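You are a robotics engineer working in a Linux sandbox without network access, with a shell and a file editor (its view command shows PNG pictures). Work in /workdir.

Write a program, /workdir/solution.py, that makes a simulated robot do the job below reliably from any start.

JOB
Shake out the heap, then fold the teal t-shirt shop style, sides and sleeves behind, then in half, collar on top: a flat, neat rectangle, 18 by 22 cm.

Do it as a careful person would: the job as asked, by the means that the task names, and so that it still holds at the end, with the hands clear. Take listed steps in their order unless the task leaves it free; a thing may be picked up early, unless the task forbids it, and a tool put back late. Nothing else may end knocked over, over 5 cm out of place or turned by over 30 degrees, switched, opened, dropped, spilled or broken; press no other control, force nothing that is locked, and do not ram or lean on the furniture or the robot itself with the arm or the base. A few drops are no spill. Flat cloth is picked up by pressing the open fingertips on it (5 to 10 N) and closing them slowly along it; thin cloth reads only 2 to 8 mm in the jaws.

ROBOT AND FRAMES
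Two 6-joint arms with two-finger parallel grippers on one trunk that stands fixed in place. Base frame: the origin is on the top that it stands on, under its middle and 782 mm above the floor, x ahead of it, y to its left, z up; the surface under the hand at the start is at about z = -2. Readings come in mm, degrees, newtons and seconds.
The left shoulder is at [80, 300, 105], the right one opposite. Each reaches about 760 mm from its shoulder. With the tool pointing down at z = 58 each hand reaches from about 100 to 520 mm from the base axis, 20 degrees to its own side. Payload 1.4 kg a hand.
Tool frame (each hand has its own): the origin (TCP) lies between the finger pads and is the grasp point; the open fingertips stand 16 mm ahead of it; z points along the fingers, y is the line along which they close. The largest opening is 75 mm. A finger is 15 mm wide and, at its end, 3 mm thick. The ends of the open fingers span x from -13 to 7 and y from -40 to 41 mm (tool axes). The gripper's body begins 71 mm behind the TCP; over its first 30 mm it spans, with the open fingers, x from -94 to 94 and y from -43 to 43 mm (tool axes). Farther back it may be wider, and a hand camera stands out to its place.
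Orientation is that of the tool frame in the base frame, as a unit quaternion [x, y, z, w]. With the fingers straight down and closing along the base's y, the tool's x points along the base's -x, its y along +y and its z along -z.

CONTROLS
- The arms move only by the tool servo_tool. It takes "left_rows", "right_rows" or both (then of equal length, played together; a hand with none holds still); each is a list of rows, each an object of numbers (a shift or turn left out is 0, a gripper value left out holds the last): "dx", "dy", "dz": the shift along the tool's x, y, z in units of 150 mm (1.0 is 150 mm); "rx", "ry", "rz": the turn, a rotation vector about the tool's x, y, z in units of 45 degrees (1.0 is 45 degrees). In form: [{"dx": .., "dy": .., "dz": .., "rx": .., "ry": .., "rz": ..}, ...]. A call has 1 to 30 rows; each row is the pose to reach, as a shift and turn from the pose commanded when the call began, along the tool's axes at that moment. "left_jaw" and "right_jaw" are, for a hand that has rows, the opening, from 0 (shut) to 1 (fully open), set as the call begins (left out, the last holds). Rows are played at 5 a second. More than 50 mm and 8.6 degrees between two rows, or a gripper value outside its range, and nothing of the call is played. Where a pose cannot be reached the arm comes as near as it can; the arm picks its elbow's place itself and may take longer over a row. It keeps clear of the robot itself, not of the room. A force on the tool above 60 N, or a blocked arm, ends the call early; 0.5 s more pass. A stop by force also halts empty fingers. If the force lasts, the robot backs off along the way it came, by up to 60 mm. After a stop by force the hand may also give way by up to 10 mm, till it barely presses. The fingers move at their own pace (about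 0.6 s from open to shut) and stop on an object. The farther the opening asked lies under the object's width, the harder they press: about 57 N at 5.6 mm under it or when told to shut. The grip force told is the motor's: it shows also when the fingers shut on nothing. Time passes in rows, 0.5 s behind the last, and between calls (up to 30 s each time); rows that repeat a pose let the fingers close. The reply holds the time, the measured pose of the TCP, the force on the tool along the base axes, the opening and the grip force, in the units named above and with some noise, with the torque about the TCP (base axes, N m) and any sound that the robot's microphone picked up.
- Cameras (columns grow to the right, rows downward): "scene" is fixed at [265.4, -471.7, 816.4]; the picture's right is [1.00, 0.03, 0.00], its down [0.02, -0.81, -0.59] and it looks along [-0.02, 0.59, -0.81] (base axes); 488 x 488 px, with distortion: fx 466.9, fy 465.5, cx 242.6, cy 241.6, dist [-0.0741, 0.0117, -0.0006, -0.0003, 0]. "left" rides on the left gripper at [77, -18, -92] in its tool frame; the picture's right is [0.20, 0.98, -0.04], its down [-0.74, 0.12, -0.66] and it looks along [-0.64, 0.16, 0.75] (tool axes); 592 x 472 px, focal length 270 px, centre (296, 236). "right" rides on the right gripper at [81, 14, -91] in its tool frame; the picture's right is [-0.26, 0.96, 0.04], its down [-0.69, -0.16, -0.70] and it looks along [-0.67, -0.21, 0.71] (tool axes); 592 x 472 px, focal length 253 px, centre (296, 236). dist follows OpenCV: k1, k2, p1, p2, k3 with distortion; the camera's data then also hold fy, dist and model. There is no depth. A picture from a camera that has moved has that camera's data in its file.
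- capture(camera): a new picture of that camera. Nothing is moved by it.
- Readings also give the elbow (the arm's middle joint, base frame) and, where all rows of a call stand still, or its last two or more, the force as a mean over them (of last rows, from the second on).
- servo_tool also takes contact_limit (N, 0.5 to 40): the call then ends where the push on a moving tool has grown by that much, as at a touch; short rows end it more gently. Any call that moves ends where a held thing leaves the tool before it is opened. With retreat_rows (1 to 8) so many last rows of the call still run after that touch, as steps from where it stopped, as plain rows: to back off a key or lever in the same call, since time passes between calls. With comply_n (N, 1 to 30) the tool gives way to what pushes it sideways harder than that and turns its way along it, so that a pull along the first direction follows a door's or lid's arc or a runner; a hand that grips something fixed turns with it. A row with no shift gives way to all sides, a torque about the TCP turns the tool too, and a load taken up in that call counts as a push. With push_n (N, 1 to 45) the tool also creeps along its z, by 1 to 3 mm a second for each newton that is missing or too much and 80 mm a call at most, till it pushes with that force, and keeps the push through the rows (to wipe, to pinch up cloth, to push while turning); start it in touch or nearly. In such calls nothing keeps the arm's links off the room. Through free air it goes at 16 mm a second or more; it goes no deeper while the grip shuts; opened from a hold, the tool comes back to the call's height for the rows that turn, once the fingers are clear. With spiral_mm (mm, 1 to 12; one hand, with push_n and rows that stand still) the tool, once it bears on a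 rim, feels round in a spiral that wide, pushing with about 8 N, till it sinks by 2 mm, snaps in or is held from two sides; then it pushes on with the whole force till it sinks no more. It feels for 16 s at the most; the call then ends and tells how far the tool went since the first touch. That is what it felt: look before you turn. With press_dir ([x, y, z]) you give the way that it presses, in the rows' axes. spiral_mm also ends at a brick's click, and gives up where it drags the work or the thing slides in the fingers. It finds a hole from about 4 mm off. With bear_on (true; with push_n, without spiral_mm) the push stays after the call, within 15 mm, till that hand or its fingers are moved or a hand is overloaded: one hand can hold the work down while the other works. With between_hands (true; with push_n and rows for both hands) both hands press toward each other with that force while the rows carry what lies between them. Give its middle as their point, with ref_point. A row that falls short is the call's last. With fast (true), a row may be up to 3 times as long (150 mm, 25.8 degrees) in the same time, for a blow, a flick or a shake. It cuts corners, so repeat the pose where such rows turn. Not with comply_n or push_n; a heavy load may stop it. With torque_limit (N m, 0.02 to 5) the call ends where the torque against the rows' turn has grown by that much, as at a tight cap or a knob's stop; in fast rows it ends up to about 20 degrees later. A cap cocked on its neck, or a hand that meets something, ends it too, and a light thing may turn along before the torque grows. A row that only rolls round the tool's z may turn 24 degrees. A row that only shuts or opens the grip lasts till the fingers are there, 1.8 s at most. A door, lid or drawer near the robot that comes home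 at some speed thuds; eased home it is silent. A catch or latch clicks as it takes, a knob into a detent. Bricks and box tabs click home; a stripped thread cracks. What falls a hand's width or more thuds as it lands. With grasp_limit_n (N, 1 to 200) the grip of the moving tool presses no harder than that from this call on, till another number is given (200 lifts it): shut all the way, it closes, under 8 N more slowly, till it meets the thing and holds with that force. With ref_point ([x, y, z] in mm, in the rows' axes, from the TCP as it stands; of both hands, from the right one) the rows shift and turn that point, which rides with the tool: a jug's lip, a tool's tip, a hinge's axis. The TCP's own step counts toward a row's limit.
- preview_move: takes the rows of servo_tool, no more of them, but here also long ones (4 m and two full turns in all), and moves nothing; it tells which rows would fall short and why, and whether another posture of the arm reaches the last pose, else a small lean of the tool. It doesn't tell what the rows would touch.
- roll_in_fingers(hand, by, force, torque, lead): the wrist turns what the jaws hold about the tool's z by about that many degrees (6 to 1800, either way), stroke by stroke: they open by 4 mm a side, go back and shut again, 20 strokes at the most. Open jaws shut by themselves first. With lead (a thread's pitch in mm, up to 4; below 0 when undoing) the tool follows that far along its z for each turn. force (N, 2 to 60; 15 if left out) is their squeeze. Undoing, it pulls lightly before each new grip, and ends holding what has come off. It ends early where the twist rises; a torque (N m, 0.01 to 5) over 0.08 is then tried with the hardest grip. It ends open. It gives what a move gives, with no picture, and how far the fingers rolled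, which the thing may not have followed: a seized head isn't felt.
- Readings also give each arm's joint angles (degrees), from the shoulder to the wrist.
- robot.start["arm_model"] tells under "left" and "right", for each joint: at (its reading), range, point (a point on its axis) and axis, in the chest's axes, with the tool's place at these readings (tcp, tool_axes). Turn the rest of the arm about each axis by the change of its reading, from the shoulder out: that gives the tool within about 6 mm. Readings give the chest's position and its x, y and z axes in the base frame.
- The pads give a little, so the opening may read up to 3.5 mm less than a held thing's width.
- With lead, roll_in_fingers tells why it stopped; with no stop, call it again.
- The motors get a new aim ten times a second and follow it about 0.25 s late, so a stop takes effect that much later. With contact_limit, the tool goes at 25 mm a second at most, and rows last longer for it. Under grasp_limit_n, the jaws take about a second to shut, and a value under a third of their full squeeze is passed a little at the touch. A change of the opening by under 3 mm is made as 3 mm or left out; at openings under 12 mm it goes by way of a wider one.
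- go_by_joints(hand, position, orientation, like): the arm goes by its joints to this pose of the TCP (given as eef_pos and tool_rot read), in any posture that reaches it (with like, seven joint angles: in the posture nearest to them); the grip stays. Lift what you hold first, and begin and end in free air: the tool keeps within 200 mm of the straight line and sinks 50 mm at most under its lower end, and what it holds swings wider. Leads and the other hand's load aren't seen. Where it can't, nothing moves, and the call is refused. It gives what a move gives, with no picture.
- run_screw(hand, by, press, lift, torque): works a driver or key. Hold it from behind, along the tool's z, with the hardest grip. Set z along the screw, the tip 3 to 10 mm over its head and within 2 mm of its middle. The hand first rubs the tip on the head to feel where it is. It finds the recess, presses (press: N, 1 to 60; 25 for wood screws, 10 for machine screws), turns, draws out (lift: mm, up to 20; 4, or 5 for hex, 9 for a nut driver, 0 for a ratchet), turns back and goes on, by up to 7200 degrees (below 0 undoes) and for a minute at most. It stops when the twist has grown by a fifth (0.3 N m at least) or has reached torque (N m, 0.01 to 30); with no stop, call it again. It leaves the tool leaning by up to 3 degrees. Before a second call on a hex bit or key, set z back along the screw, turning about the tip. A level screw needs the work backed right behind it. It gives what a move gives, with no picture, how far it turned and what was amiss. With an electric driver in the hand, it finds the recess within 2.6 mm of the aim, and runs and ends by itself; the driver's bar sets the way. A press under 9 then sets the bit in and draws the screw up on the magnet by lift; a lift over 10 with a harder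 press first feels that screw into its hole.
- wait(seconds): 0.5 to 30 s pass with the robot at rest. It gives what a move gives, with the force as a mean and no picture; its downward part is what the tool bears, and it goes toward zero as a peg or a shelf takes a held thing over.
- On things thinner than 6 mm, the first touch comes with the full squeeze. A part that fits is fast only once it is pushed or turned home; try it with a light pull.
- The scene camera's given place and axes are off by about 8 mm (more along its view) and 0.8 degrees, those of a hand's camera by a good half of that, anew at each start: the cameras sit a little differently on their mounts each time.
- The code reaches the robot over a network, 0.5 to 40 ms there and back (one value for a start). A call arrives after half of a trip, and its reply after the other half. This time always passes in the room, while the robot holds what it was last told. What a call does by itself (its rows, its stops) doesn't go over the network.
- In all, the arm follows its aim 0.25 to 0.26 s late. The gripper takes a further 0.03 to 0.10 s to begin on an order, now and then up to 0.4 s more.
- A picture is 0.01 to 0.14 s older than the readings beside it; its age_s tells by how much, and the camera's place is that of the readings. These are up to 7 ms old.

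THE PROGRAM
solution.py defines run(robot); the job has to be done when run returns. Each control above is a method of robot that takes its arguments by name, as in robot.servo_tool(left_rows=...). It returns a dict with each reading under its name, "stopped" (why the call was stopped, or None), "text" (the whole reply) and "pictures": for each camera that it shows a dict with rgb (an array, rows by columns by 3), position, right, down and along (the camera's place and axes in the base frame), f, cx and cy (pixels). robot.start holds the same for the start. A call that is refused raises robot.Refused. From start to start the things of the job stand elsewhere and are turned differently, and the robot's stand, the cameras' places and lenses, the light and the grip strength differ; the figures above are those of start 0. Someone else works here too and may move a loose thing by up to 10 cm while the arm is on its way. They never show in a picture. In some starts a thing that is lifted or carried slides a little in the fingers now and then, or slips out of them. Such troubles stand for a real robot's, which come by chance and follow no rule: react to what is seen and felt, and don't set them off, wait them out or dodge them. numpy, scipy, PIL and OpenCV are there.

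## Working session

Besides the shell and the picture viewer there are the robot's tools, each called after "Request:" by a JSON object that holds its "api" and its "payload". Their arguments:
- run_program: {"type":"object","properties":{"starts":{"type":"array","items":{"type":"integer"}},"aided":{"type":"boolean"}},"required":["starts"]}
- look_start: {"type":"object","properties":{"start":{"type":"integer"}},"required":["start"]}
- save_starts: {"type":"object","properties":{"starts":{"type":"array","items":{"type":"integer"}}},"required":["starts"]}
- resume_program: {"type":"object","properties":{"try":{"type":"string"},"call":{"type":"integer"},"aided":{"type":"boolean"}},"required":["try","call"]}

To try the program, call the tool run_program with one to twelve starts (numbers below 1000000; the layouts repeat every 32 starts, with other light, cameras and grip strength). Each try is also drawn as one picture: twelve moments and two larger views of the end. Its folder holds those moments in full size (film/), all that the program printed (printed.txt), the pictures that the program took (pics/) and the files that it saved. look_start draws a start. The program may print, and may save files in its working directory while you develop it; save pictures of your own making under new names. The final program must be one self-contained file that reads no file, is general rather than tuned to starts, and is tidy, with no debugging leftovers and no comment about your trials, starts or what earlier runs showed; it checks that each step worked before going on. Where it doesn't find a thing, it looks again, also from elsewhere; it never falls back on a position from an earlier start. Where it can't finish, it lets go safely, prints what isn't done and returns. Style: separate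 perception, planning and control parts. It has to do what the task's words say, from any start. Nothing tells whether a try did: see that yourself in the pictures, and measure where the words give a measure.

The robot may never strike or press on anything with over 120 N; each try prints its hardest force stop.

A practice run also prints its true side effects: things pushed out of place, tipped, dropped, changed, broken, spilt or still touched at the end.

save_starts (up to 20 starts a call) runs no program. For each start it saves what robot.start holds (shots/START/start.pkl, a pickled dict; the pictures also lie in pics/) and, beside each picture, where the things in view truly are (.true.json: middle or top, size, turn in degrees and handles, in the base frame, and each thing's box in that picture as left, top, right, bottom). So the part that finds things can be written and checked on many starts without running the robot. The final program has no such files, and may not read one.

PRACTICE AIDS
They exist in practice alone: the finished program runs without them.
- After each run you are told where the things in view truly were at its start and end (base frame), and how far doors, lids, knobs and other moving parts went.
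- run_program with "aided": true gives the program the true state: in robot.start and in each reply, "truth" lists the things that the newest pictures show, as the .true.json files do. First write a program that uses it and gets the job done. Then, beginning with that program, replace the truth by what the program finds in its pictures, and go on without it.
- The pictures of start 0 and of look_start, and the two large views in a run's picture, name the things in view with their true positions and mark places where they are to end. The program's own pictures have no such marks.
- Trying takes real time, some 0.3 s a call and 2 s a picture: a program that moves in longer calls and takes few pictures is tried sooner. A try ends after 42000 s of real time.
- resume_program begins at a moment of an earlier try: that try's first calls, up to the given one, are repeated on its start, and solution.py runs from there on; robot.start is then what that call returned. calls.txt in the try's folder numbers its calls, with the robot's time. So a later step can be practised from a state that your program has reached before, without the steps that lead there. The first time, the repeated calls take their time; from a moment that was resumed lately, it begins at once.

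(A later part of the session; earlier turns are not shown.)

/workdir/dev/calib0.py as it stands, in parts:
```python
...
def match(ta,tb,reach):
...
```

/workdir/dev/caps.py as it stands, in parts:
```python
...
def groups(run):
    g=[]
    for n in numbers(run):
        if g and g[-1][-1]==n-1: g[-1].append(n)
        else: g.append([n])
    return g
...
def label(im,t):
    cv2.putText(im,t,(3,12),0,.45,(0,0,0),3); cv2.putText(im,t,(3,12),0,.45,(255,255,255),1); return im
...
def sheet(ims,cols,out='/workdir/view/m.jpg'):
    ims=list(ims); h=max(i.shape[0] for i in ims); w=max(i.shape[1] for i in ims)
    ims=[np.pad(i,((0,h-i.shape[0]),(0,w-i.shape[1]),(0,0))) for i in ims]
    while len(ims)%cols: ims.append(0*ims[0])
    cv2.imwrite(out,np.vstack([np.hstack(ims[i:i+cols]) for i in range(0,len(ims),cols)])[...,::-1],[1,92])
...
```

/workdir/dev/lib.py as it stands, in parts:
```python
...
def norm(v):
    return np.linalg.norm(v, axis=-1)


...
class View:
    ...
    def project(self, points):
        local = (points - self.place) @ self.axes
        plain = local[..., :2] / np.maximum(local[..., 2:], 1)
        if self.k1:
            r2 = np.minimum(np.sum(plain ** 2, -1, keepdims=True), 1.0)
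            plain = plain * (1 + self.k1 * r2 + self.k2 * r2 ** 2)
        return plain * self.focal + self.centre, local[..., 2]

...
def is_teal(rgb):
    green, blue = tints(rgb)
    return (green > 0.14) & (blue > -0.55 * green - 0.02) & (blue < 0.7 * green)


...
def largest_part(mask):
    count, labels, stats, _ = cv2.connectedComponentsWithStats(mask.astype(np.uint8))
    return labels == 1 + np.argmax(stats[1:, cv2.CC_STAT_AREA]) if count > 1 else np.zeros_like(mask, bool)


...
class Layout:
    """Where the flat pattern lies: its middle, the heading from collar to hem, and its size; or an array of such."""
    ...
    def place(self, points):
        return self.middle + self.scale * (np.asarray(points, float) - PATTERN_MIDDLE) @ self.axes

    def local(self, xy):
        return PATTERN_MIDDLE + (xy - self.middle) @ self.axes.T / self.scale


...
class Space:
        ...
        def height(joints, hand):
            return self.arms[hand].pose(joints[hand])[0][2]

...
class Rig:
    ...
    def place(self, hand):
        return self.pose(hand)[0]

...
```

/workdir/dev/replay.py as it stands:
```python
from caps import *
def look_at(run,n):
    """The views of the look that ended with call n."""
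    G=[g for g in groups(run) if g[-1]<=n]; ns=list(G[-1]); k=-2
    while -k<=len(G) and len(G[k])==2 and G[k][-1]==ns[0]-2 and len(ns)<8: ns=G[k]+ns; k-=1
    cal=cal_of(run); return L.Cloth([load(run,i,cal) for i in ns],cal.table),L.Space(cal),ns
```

View /workdir/view/m.jpg

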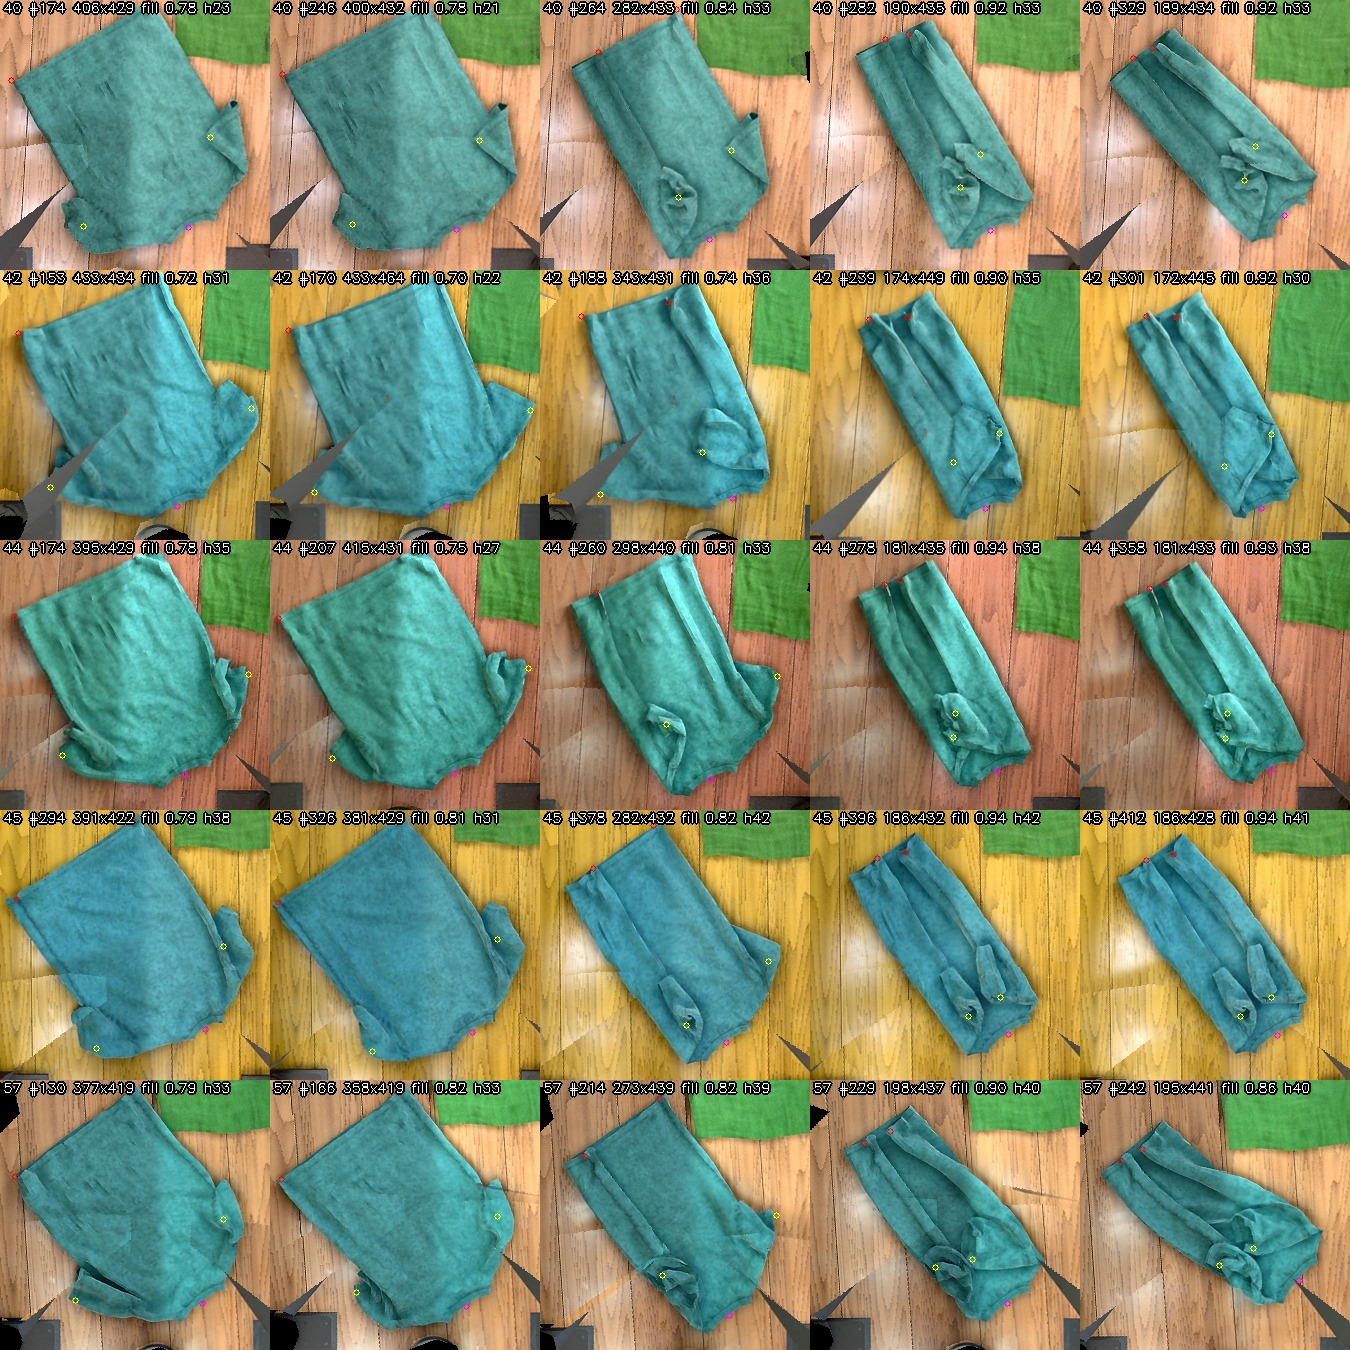

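```bash
cd /workdir/dev; cat > height.py <<'E'
# height.py cols w run:n ... : plane-sweep height maps beside true-ortho pictures
from replay import *
def sweep(C,S,half,w,centre=None):
    c=C.middle if centre is None else centre
    g=np.linspace(half,-half,w,dtype=np.float32); X,Y=np.meshgrid(c[0]+g,c[1]+g,indexing='ij'); Z=np.arange(-2,62,2.); sc=[]; cols=[]; s=w/2/half
    for z in Z:
        T=[];K=[];I=[]
        for v in C.views:
            p,d=v.project(np.dstack([X,Y,0*X+S.table+z])); p[d<1]=-9
            f=cv2.remap(np.dstack([v.rgb,v.free]),p.astype(np.float32),None,cv2.INTER_LINEAR); k=(f[...,3]>250).astype(np.float32)
            a=np.log(f[...,:3].astype(np.float32)+10); a=cv2.GaussianBlur(a,(0,0),1.2*s)-cv2.GaussianBlur(a,(0,0),5*s); a/=np.sqrt(cv2.GaussianBlur((a*a).sum(-1),(0,0),5*s)+3e-4)[...,None]
            T.append(a*k[...,None]);K.append(k);I.append(f[...,:3]*k[...,None])
        n=sum(K); sc.append(cv2.GaussianBlur(((sum(T)**2).sum(-1)-sum((t*t).sum(-1) for t in T))/np.maximum(n*(n-1),1),(0,0),6*s)); cols.append(sum(I)/np.maximum(n,1)[...,None])
    k=np.argmax(sc,0); return Z[k],np.take_along_axis(np.array(cols),k[None,...,None],0)[0].astype(np.uint8),np.max(sc,0)
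if __name__=='__main__':
    cols=int(sys.argv[1]); w=int(sys.argv[2]); ims=[]; half=int(os.environ.get('H',150))
    for a in sys.argv[3:]:
        pat,items=a.split(':')
        for run in sorted(glob.glob('/workdir/runs/'+pat),key=lambda r:(r.split('start')[0],int(r.split('start')[1]))):
            N=[int(l.split()[1]) for l in open(run+'/log.txt') if l.startswith('LOOK')]
            for n in [int(i) if int(i)>0 else N[int(i)] for i in items.split(',')]:
                C,S,ns=look_at(run,n); H,im,q=sweep(C,S,half,w); t=C.views[0].truth
                m=L.ndimage.binary_fill_holes(L.largest_part(cv2.morphologyEx((L.is_teal(im)|((H>12)&(q>.4))).astype(np.uint8),cv2.MORPH_OPEN,np.ones((3,3)))>0))
                wh=np.array(cv2.minAreaRect(np.argwhere(m).astype(np.float32))[1]); fill=m.sum()/wh.prod(); wh*=2*half/w
                ims+=[label(im,run.split('start')[-1]+' #%d %dx%d f%.2f'%(n,min(wh),max(wh),fill)),label(np.ascontiguousarray(cv2.applyColorMap((np.clip(H,0,55)*m*255/55).astype(np.uint8),cv2.COLORMAP_TURBO)[...,::-1]),'med %d p95 %d'%(np.median(H[m]),np.percentile(H[m],95))+(' true %d'%(t['top_z']-S.table) if t else ''))]
    sheet(ims,cols)
E
time python3 height.py 6 220 030_start34:-1 030_start39:-1 030_start40:-1 030_start42:-1 030_start44:-1 030_start45:-1 030_start57:549 030_start37:335 030_start49:418
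```

```text
real	0m9.536s
user	0m9.649s
sys	0m0.112s
```

View /workdir/view/m.jpg

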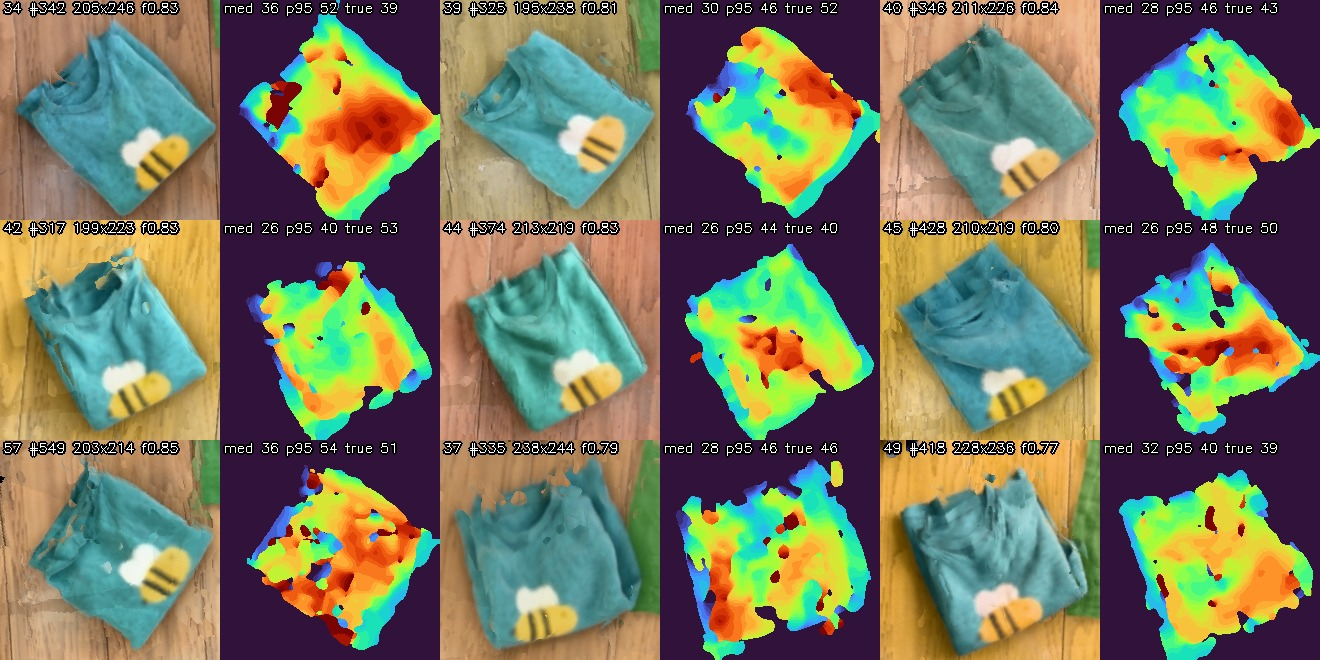

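```bash
cd /workdir/dev; cat > sleeves.py <<'E'
# sleeves.py cols w run:side:n,n ... : sleeve close-ups in the shirt's frame (collar up, sleeve to the right)
from replay import *
cols=int(sys.argv[1]); w=int(sys.argv[2]); ims=[]
def lay_of(run,n):
    for l in open(run+'/log.txt'):
        m=re.match(r'(LOOK|MATCH) %d .*\((-?\d+),(-?\d+),(-?\d+)\)'%n,l)
        if m: x,y,a=map(float,m.groups()[1:]); return L.Layout((x,y),np.radians(a))
for a in sys.argv[3:]:
    run,s,items=a.split(':'); run='/workdir/runs/'+run; s=1 if s=='+' else -1
    for n in map(int,items.split(',')):
        C,S,ns=look_at(run,n); Y=lay_of(run,n) or Y; V,U=np.meshgrid(np.linspace(420,200,w),s*np.linspace(50,270,w),indexing='ij'); XY=Y.place(np.dstack([U,V])); acc=W=0
        for v in C.views:
            p,d=v.project(np.dstack([XY,0*U+S.table+8])); p[d<1]=-9
            f=cv2.remap(np.dstack([v.rgb,v.free]),p.astype(np.float32),None,cv2.INTER_CUBIC)
            k=(f[...,3]>250)*(300/(200+L.norm(XY-v.place[:2])))**30; acc=acc+f[...,:3]*k[...,None]; W=W+k
        im=(acc/np.maximum(W,1e-40)[...,None]); b=cv2.GaussianBlur(im,(0,0),8); im=np.clip(im+(im-b).mean(-1,keepdims=True),0,255).astype(np.uint8); t=C.views[0].truth
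        P=lambda p:(int((abs(p[0])-50)*w/220),int((420-p[1])*w/220)); txt=''
        cv2.polylines(im,[np.array([P(p) for p in L.HALF_SHIRT[:-1]])],False,(255,255,255),1)
        if t:
            p=max(t['own_corners'][2:],key=lambda p:s*Y.local(np.array(p[:2]))[0]); cv2.circle(im,P(Y.local(np.array(p[:2]))),3,(255,255,0),1); txt=' z%d'%(p[2]-S.table)
        ims.append(label(im,run.split('start')[-1]+'+-'[s<0]+' #%d'%n+txt))
sheet(ims,cols)
E
python3 sleeves.py 6 215 030_start32:-:161,184,202 030_start34:-:224,248,271 030_start39:-:180,198,217 030_start40:+:174,191,246 030_start40:-:191,209,228 030_start44:+:174,191,207 030_start45:+:294,310,326 030_start45:-:342,360,378 030_start57:+:130,148,166 030_start57:+:361,380,398 030_start38:+:371,395,417 030_start57:-:417,434,452
```

```text
(no output)
```

View /workdir/view/m.jpg

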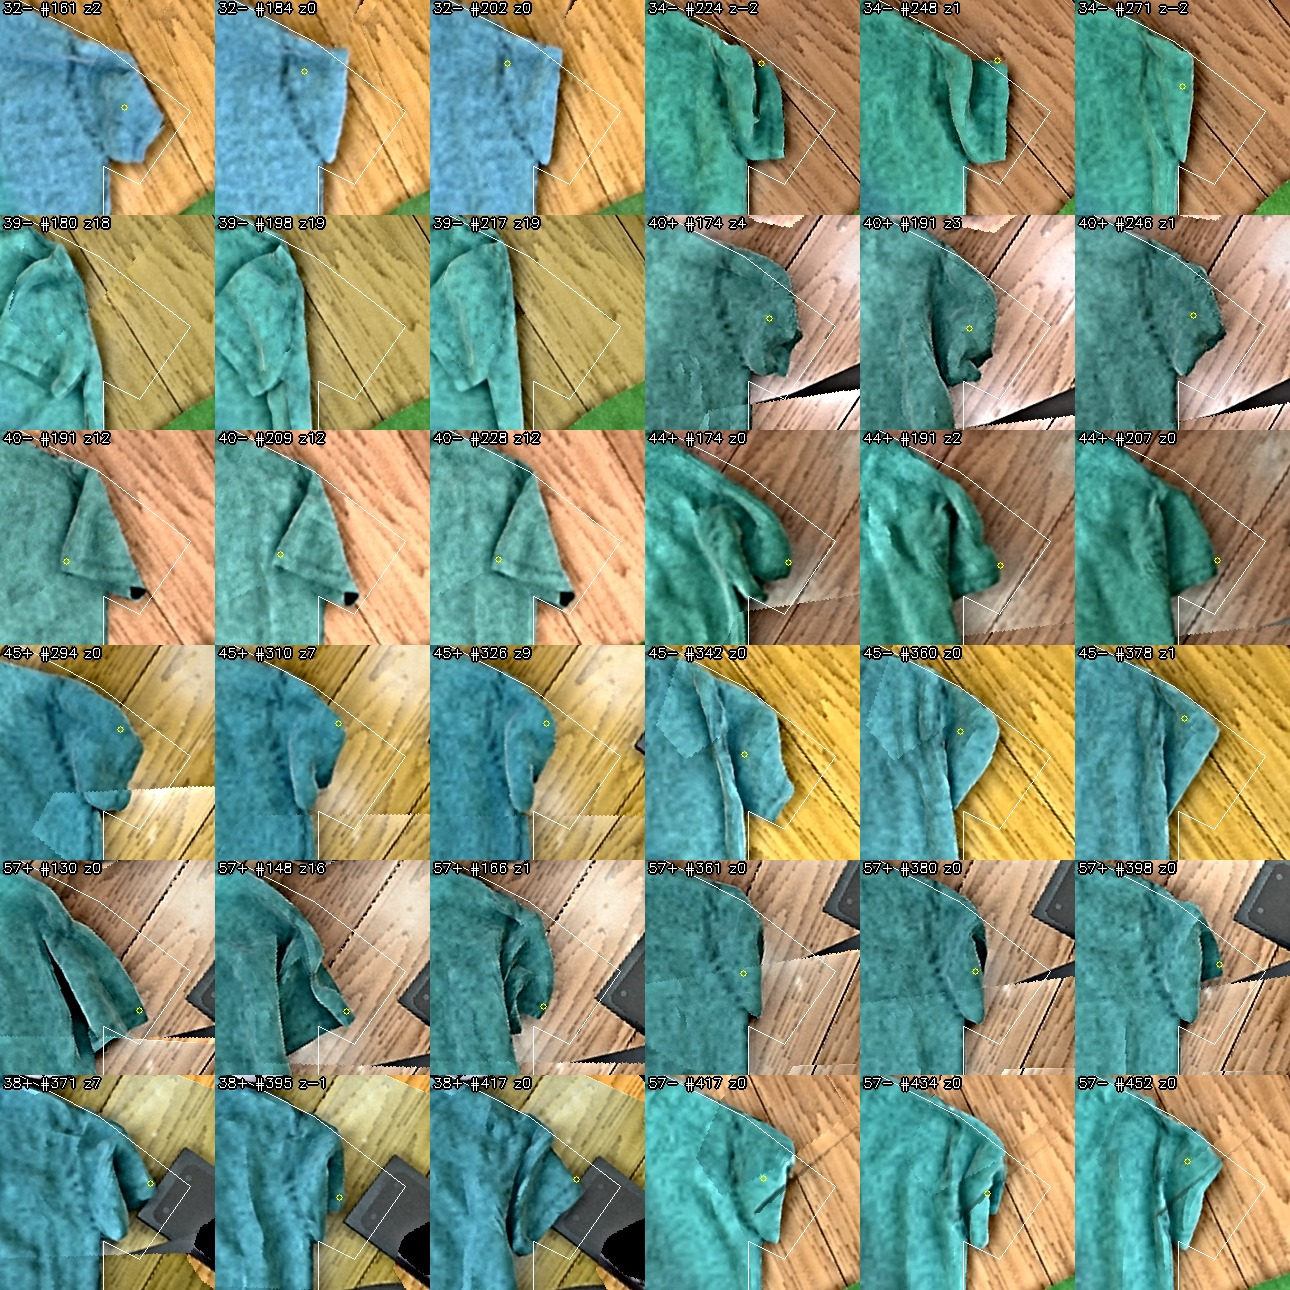

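```bash
cd /workdir; for n in 019 020 021 022 023 024 025 026 027 028 029; do for d in runs/${n}_*; do echo -n "$d: "; grep -E "^(LOOK|PLAN|SIDE)" $d/log.txt | awk '{printf "%s ", ($1=="LOOK")?"#"$2:$2}'; echo; done; done | grep start3: ; cd dev; python3 zoom.py 7 190 '02[1-9]_start3:all'
```

```text
runs/019_start3: #8 #19 #30 
runs/020_start3: #8 fold #25 fold #42 #56 
runs/021_start3: #8 
runs/022_start3: #10 fold2 #28 fold #45 fold #62 
runs/023_start3: #10 fold2 #30 fold2 #50 two #68 
runs/024_start3: #10 side #29 side #48 
runs/025_start3: #8 fold #23 fold #38 
runs/026_start3: #8 #23 one #38 #55 
runs/027_start3: #10 side #33 side #56 fold2 #72 fold2 #88 
runs/028_start3: #8 through #23 through #38 one #53 
runs/029_start3: #8 half #26 29 33 
```

View /workdir/view/m.jpg

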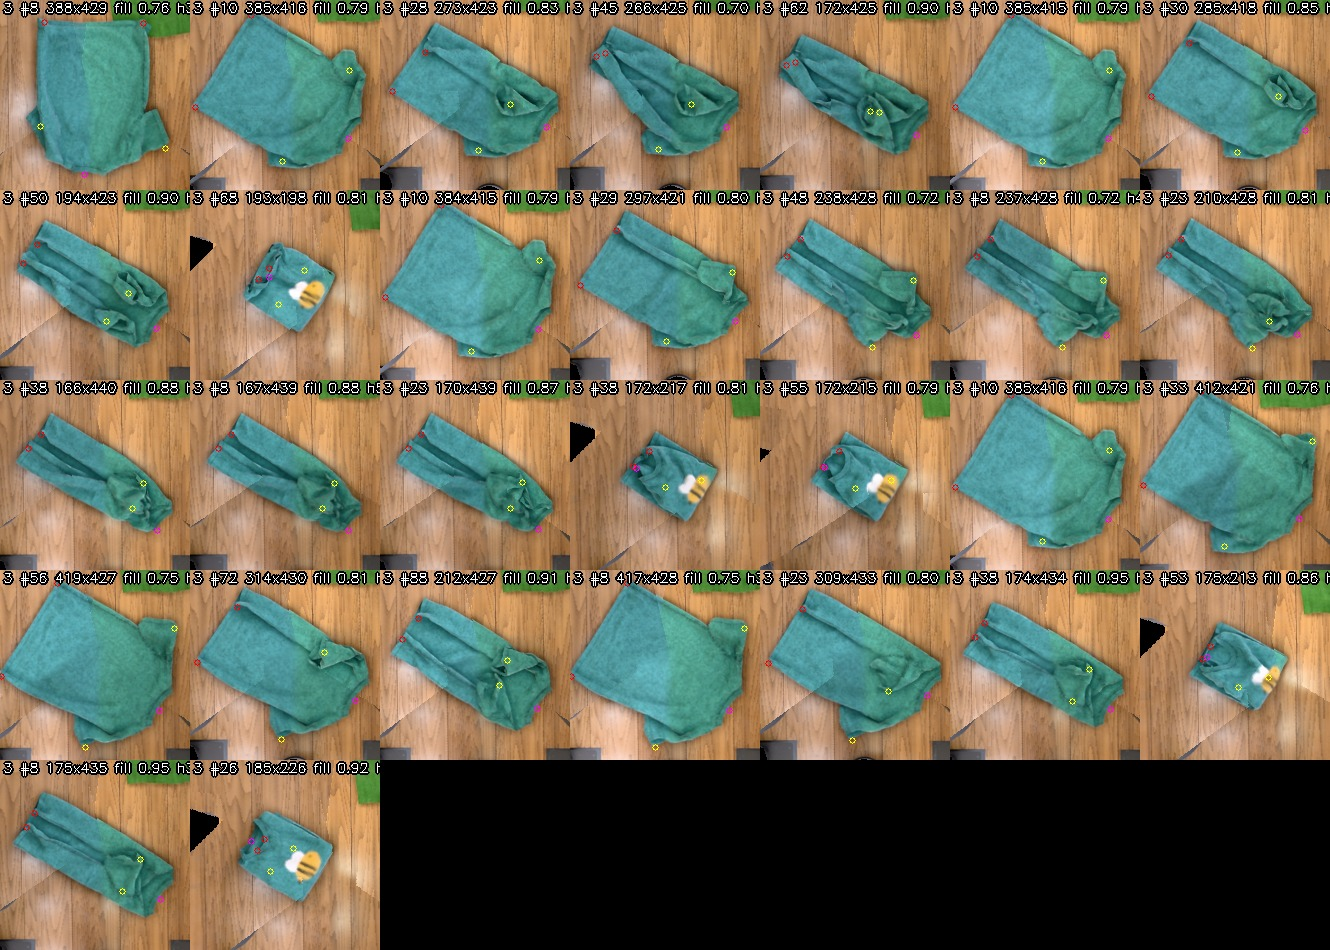

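```bash
cd /workdir/dev; H=290 python3 zoom.py 7 195 030_start37:109,131,156,180,204,240,266 030_start45:110,132,154,176,198,224,247 030_start49:115,145,173,196,249,277,307 030_start38:144,169,197,225,246,274,302 030_start32:85,110,134,412,433,457,480 030_start44:104,128,153 030_start52:106,127,172,196
```

```text
(no output)
```

View /workdir/view/m.jpg

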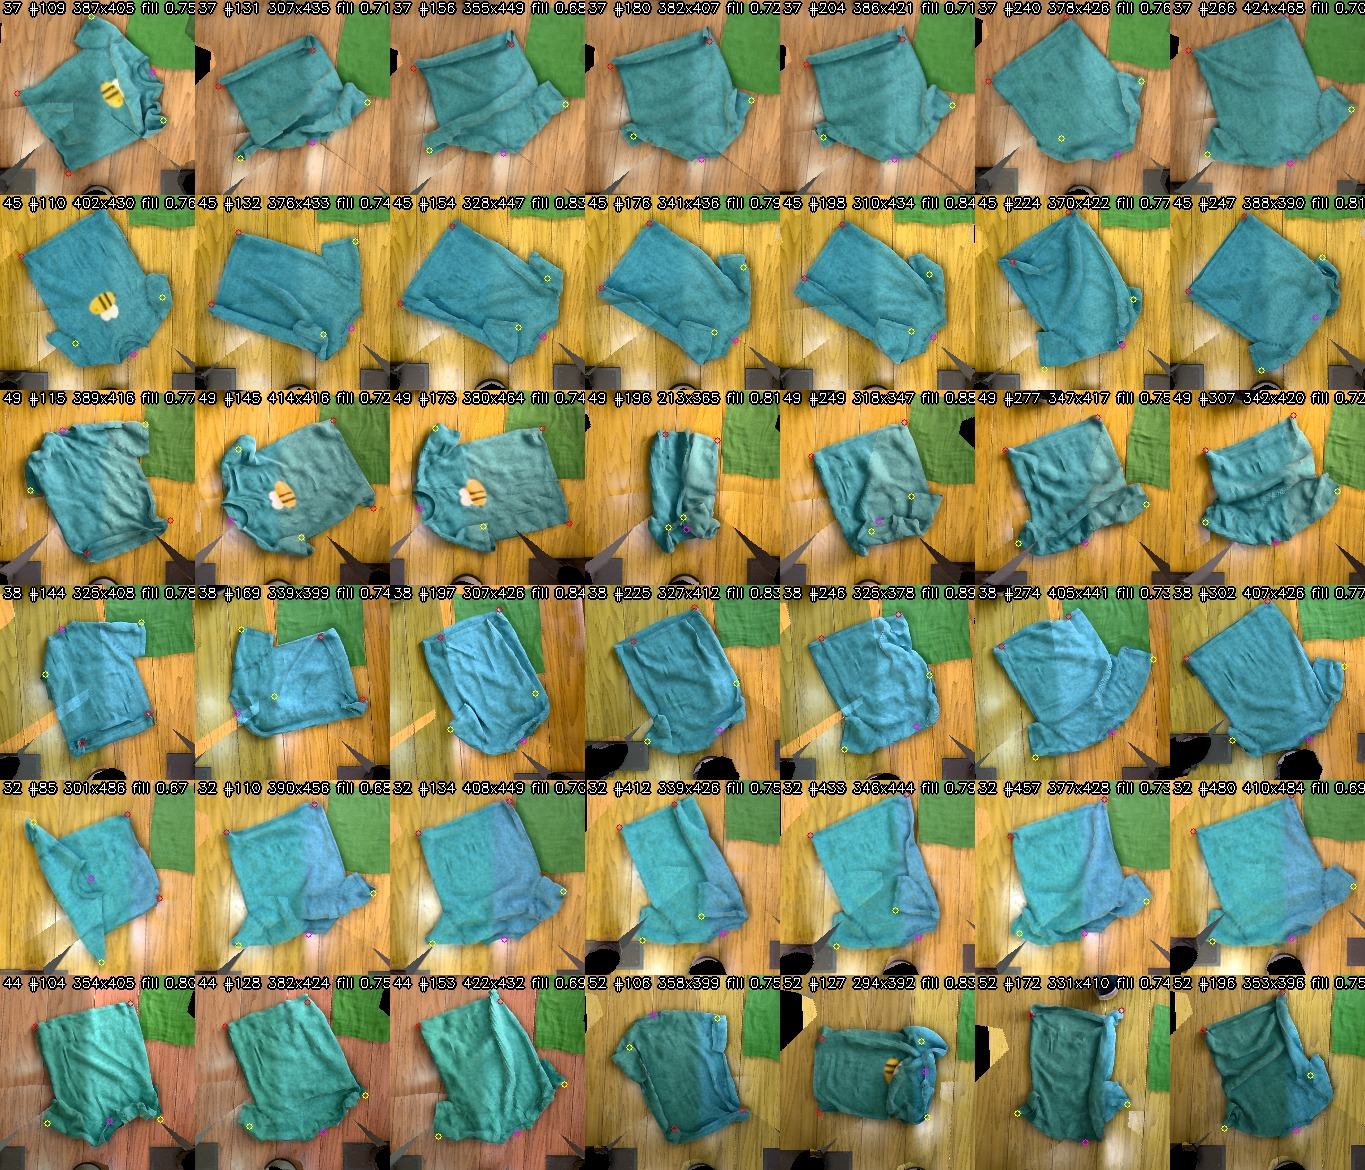

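```bash
cd /workdir; sed -n '/LOOK 173/,/LOOK 196/p' runs/030_start49/log.txt | cut -c1-190; sed -n '/LOOK 106/,/LOOK 127/p' runs/030_start52/log.txt | cut -c1-190;  sed -n '/#195 /,/LOOK 207/p' runs/030_start42/log.txt | cut -c1-100; grep -B3 -A3 "left the tool" runs/030_start{37,42,52}/log.txt -h | cut -c1-110
```

```text
LOOK 173 a0.91 c0.91 f13 U(304,-59,-74) 
PLAN shou<(350,10,15) l(172,61 f-101 l20) r(371,132 f-52 l-30)
  #174 t225.7 w2287 l[167 62 85] F[0 -1 2] w44.4 r[371 131 84] F[-4 -4 -2] w43.7 | [208 -307 -3][493 -227 3][491 93 -3][200 -52 12][255 140 -6] 0.87 27
  #177 t227.5 w2298 l[166 60 16] F[-3 4 21] w44.0 r[371 132 13] F[-2 -2 2] w43.7 | [208 -307 -3][493 -227 3][497 103 -1][200 -52 12][254 140 -6] 0.87 26
  #178 t228.2 w2308 l[166 60 16] F[-3 4 21] w44.0 r[370 134 12] F[-1 -1 5] w43.7 | [208 -307 -3][493 -227 3][498 107 -1][200 -52 12][254 140 -6] 0.88 26
  #179 t228.9 w2319 l[166 60 16] F[-3 3 21] w44.0 r[369 135 11] F[0 -1 7] w43.7 | [208 -307 -3][494 -227 3][498 108 0][200 -52 12][253 140 -6] 0.88 26
  #180 t229.6 w2328 l[166 60 16] F[-3 4 20] w44.0 r[367 138 11] F[5 0 11] w43.7 | [208 -307 -3][494 -226 3][498 108 0][200 -52 12][252 141 -6] 0.88 26
  #181 t231.3 w2355 l[177 54 16] F[1 3 17] w3.3 r[364 138 11] F[-4 -4 7] w2.9 | [211 -292 -3][496 -215 4][482 131 4][215 -48 13][251 141 -6] 0.84 28
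  #182 t232.2 w2374 l[173 60 24] F[1 -0 -1] w3.3 r[367 130 24] F[-4 -3 -1] w2.8 | [211 -293 -3][496 -215 4][481 131 3][214 -47 12][251 144 -2] 0.84 34
  #183 t238.9 w2530 l[251 110 270] F[1 -2 -2] w3.2 r[340 -31 268] F[-2 3 -1] w2.8 | [127 -77 -2][410 -148 1][368 58 208][243 20 182][322 60 264] 0.36 283
  #184 t242.2 w2606 l[292 116 491] F[-1 -5 -4] w3.1 r[295 -69 489] F[-1 5 -3] w2.8 | [274 14 121][328 -87 218][332 31 497][251 49 373][298 36 478] 0.14 523
  #185 t245.7 w2670 l[294 106 486] F[0 -1 -3] w3.0 r[296 -60 484] F[-2 0 -2] w2.8 | [349 36 111][383 -66 212][334 41 478][246 39 369][304 35 473] 0.18 505
  #186 t248.2 w2705 l[545 138 449] F[-2 -1 -2] w3.0 r[577 -35 444] F[2 3 3] w2.7 | [571 62 72][618 -32 170][612 72 445][517 73 325][573 65 445] 0.15 468
  #187 t249.7 w2725 l[545 138 449] F[-2 -2 -2] w3.0 r[577 -35 443] F[2 3 2] w2.7 | [540 48 74][600 -34 170][612 72 444][522 68 326][573 65 445] 0.13 466
  #188 t253.7 w2789 l[163 51 29] F[1 -4 1] w2.9 r[184 -87 29] F[0 3 1] w2.6 | [473 58 -6][456 -97 -5][211 2 23][196 53 -7][181 -2 13] 0.45 64
  #189 t254.8 w2806 l[160 58 26] F[-0 1 -0] w37.9 r[183 -95 28] F[-1 -1 1] w37.6 | [473 58 -6][456 -97 -6][222 8 20][196 53 -7][185 2 21] 0.45 64
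  #190 t261.6 w2871 l[272 126 357] F[1 0 3] w37.9 r[266 -113 330] F[-1 0 -1] w37.6 | [473 58 -6][456 -98 -5][227 4 17][198 48 -7][192 -4 26] 0.44 63
  #191 t262.3 w2872 l[272 126 357] F[0 0 1] w37.9 r[274 -126 356] F[-1 0 -2] w37.6 | [473 58 -6][456 -98 -5][227 4 17][198 48 -7][192 -4 26] 0.44 63
  #194 t263.3 w2874 l[433 216 325] F[-2 -1 -2] w0.0 r[430 -213 327] F[-1 1 -0] w0.0 | [473 58 -6][456 -98 -5][227 4 17][198 48 -7][192 -4 26] 0.44 63
LOOK 196 a0.45 c0.41 f235 n(319,-114,88) 
LOOK 106 a0.75 c0.82 f43 D(316,75,-151) 
PLAN shou<(340,130,80) l(397,234 f-24 l10) r(503,55 f75 l30)
  #107 t128.9 w1255 l[390 237 88] F[-1 1 1] w44.2 r[496 52 90] F[-4 -3 -1] w44.2 | [219 -127 15][165 75 15][405 210 8][493 -52 19][503 140 6] 0.71 30
  #110 t130.5 w1268 l[391 237 17] F[2 0 12] w44.2 r[497 50 21] F[2 -1 11] w44.5 | [219 -127 15][165 75 15][405 211 6][493 -52 18][503 140 6] 0.71 30
  #111 t131.8 w1289 l[390 233 17] F[-1 -2 12] w3.7 r[499 53 22] F[0 1 9] w2.7 | [231 -125 18][174 76 15][410 220 9][505 -45 18][503 141 9] 0.69 29
  #112 t132.7 w1305 l[391 236 25] F[-1 0 -2] w3.7 r[498 48 30] F[-3 -2 -1] w2.7 | [231 -125 18][174 76 15][410 224 15][505 -45 18][501 138 13] 0.69 30
  #113 t136.3 w1367 l[303 135 471] F[0 0 2] w3.4 r[292 -84 487] F[1 0 -1] w2.7 | [262 -44 88][261 143 120][298 108 484][260 -120 323][332 -21 478] 0.13 499
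  #114 t137.0 w1380 l[302 141 469] F[-1 -1 3] w3.4 r[292 -89 491] F[-2 2 -2] w2.7 | [274 -46 93][290 141 115][296 114 482][259 -124 328][329 -22 497] 0.12 504
  #115 t137.7 w1393 l[302 148 471] F[1 -2 3] w3.4 r[293 -94 492] F[0 1 -1] w2.7 | [284 -53 92][283 150 117][296 120 484][265 -135 328][325 -23 505] 0.12 508
  #116 t141.3 w1451 l[305 133 479] F[-0 0 -4] w3.4 r[289 -87 486] F[-0 -0 -2] w2.7 | [312 -42 80][327 158 124][299 106 492][272 -99 317][329 -26 476] 0.12 498
  #117 t145.1 w1507 l[197 9 466] F[0 1 -3] w3.4 r[405 -59 475] F[-2 -1 -3] w2.7 | [376 -56 68][157 -18 112][212 -4 480][398 -107 313][353 -3 468] 0.13 486
  #118 t147.6 w1538 l[197 9 466] F[0 1 -3] w3.4 r[405 -59 475] F[-2 -1 -2] w2.7 | [383 -61 68][157 -19 112][212 -4 480][396 -101 312][353 -3 469] 0.13 487
  #119 t151.5 w1584 l[197 -10 26] F[2 -2 1] w3.4 r[405 -65 30] F[2 2 -0] w2.7 | [442 277 1][223 285 6][211 -35 16][436 -21 2][358 -26 26] 0.63 44
  #120 t152.4 w1597 l[196 -10 26] F[-0 1 0] w38.4 r[406 -66 30] F[0 1 -1] w37.4 | [442 277 1][223 285 6][209 -35 12][435 -20 3][351 -13 23] 0.62 47
  #121 t153.5 w1608 l[193 -22 92] F[0 -1 -1] w38.4 r[405 -78 101] F[1 1 -0] w37.7 | [442 277 1][223 285 6][207 -38 8][435 -20 3][346 -31 8] 0.64 40
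  #122 t155.8 w1613 l[275 127 356] F[-1 -0 -1] w38.4 r[271 -125 356] F[-1 -0 -2] w37.7 | [442 277 1][223 285 6][207 -38 8][435 -20 3][346 -31 8] 0.64 40
  #125 t156.9 w1615 l[435 215 334] F[-0 -1 0] w0.0 r[432 -214 331] F[-3 -1 -3] w0.0 | [442 277 1][223 285 6][207 -38 8][435 -20 3][346 -31 8] 0.64 40
LOOK 127 a0.67 c0.67 f65 n(309,89,87) 
  #195 t258.1 w2648 l[446 223 9] F[-1 2 10] w26.0 r[130 215 28] F[-0 -1 7] w26.0 | [473 238 1][498 7
     ! right hand out of reach, approached as far as the arm can: row 1 (row 1: the arm would meet t
Setback: a move ended early
SETBACK a move ended early stroke/pinch/press/move/follow/play
  #196 t259.0 w2658 l[450 223 9] F[0 1 10] w44.9 r[129 216 28] F[-1 -1 5] w44.9 | [471 236 0][498 76
  #197 t259.6 w2665 l[452 222 11] F[-0 -0 0] w45.0 r[129 218 30] F[-1 -0 1] w45.0 | [471 235 0][498 
     ! stopped in row 1 (left hand): the arm was blocked (arm near the other arm); the commanded pos
  #198 t260.7 w2678 l[434 218 76] F[2 2 0] w45.0 r[129 218 30] F[0 -2 0] w45.0 | [469 241 1][498 76 
  #199 t261.8 w2686 l[434 218 77] F[2 1 -0] w45.0 r[130 216 96] F[-1 0 -2] w45.0 | [469 241 1][498 7
  #200 t262.6 w2687 l[433 217 77] F[1 0 -0] w45.0 r[130 216 96] F[-0 -0 -2] w45.0 | [469 241 1][498 
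  #201 t263.3 w2687 l[433 218 77] F[-0 0 -1] w45.0 r[130 217 99] F[-1 4 -0] w45.0 | [469 241 1][498 
  #202 t266.0 w2689 l[273 126 356] F[1 0 -2] w45.0 r[273 -124 356] F[0 -0 -2] w45.0 | [469 241 1][49
  #205 t267.0 w2691 l[428 215 329] F[-3 -1 -2] w0.0 r[431 -217 331] F[-2 0 -2] w0.0 | [469 241 1][49
LOOK 207 a0.77
  #205 t324.8 w3422 l[225 38 90] F[1 -1 1] w44.5 r[266 -125 83] F[2 2 0] w44.1 | [487 226 22][563 -59 36][367 
  #208 t326.4 w3437 l[228 33 23] F[-2 3 14] w44.1 r[265 -125 12] F[1 -1 13] w44.1 | [487 226 21][563 -59 36][3
  #209 t327.9 w3467 l[234 24 26] F[1 0 2] w3.4 r[272 -115 12] F[0 -0 4] w3.0 | [484 226 19][561 -60 35][368 -2
     ! stopped in row 1 (left hand): the held thing left the tool; the commanded pose is now the measured one
Setback: a move ended early
SETBACK a move ended early carry_out/pinch/set_jaws/play
  #210 t329.3 w3493 l[232 26 25] F[1 -2 1] w45.2 r[270 -117 11] F[-2 -0 1] w44.8 | [486 226 19][561 -60 35][36
--
  #259 t336.9 w3168 l[155 3 12] F[-2 4 15] w26.0 r[216 -137 16] F[1 -2 13] w26.0 | [528 162 28][527 95 22][243
  #260 t342.4 w3253 l[158 2 12] F[1 1 11] w1.4 r[215 -137 16] F[-0 -5 13] w3.7 | [529 153 31][525 95 22][239 5
  #261 t343.4 w3269 l[152 11 18] F[0 0 -2] w0.0 r[217 -135 28] F[-0 0 -2] w3.0 | [528 154 31][525 95 22][238 6
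     ! stopped in row 2 (left hand): the held thing left the tool; the commanded pose is now the measured one
Setback: a move ended early
SETBACK a move ended early stroke/pinch/move/follow/play
  #262 t344.5 w3282 l[153 11 18] F[-0 0 -1] w44.5 r[217 -135 28] F[0 1 -0] w44.8 | [528 154 31][525 95 22][238
--
  #339 t475.6 w4775 l[184 -32 14] F[-1 1 12] w25.8 r[272 -158 17] F[-4 -6 18] w25.8 | [478 195 11][497 157 12]
  #340 t476.9 w4786 l[183 -32 13] F[-1 3 10] w0.0 r[272 -158 17] F[-2 -3 16] w0.0 | [478 196 11][497 157 12][2
  #341 t477.9 w4794 l[181 -26 23] F[-0 0 -2] w0.0 r[273 -156 29] F[-1 -0 -1] w0.0 | [478 196 11][497 157 12][2
     ! stopped in row 2 (right hand): the held thing left the tool; the commanded pose is now the measured one
Setback: a move ended early
SETBACK a move ended early stroke/pinch/move/follow/play
  #342 t479.0 w4802 l[181 -26 23] F[0 -0 -1] w45.2 r[273 -157 29] F[1 0 0] w45.2 | [478 196 11][497 157 12][26
```

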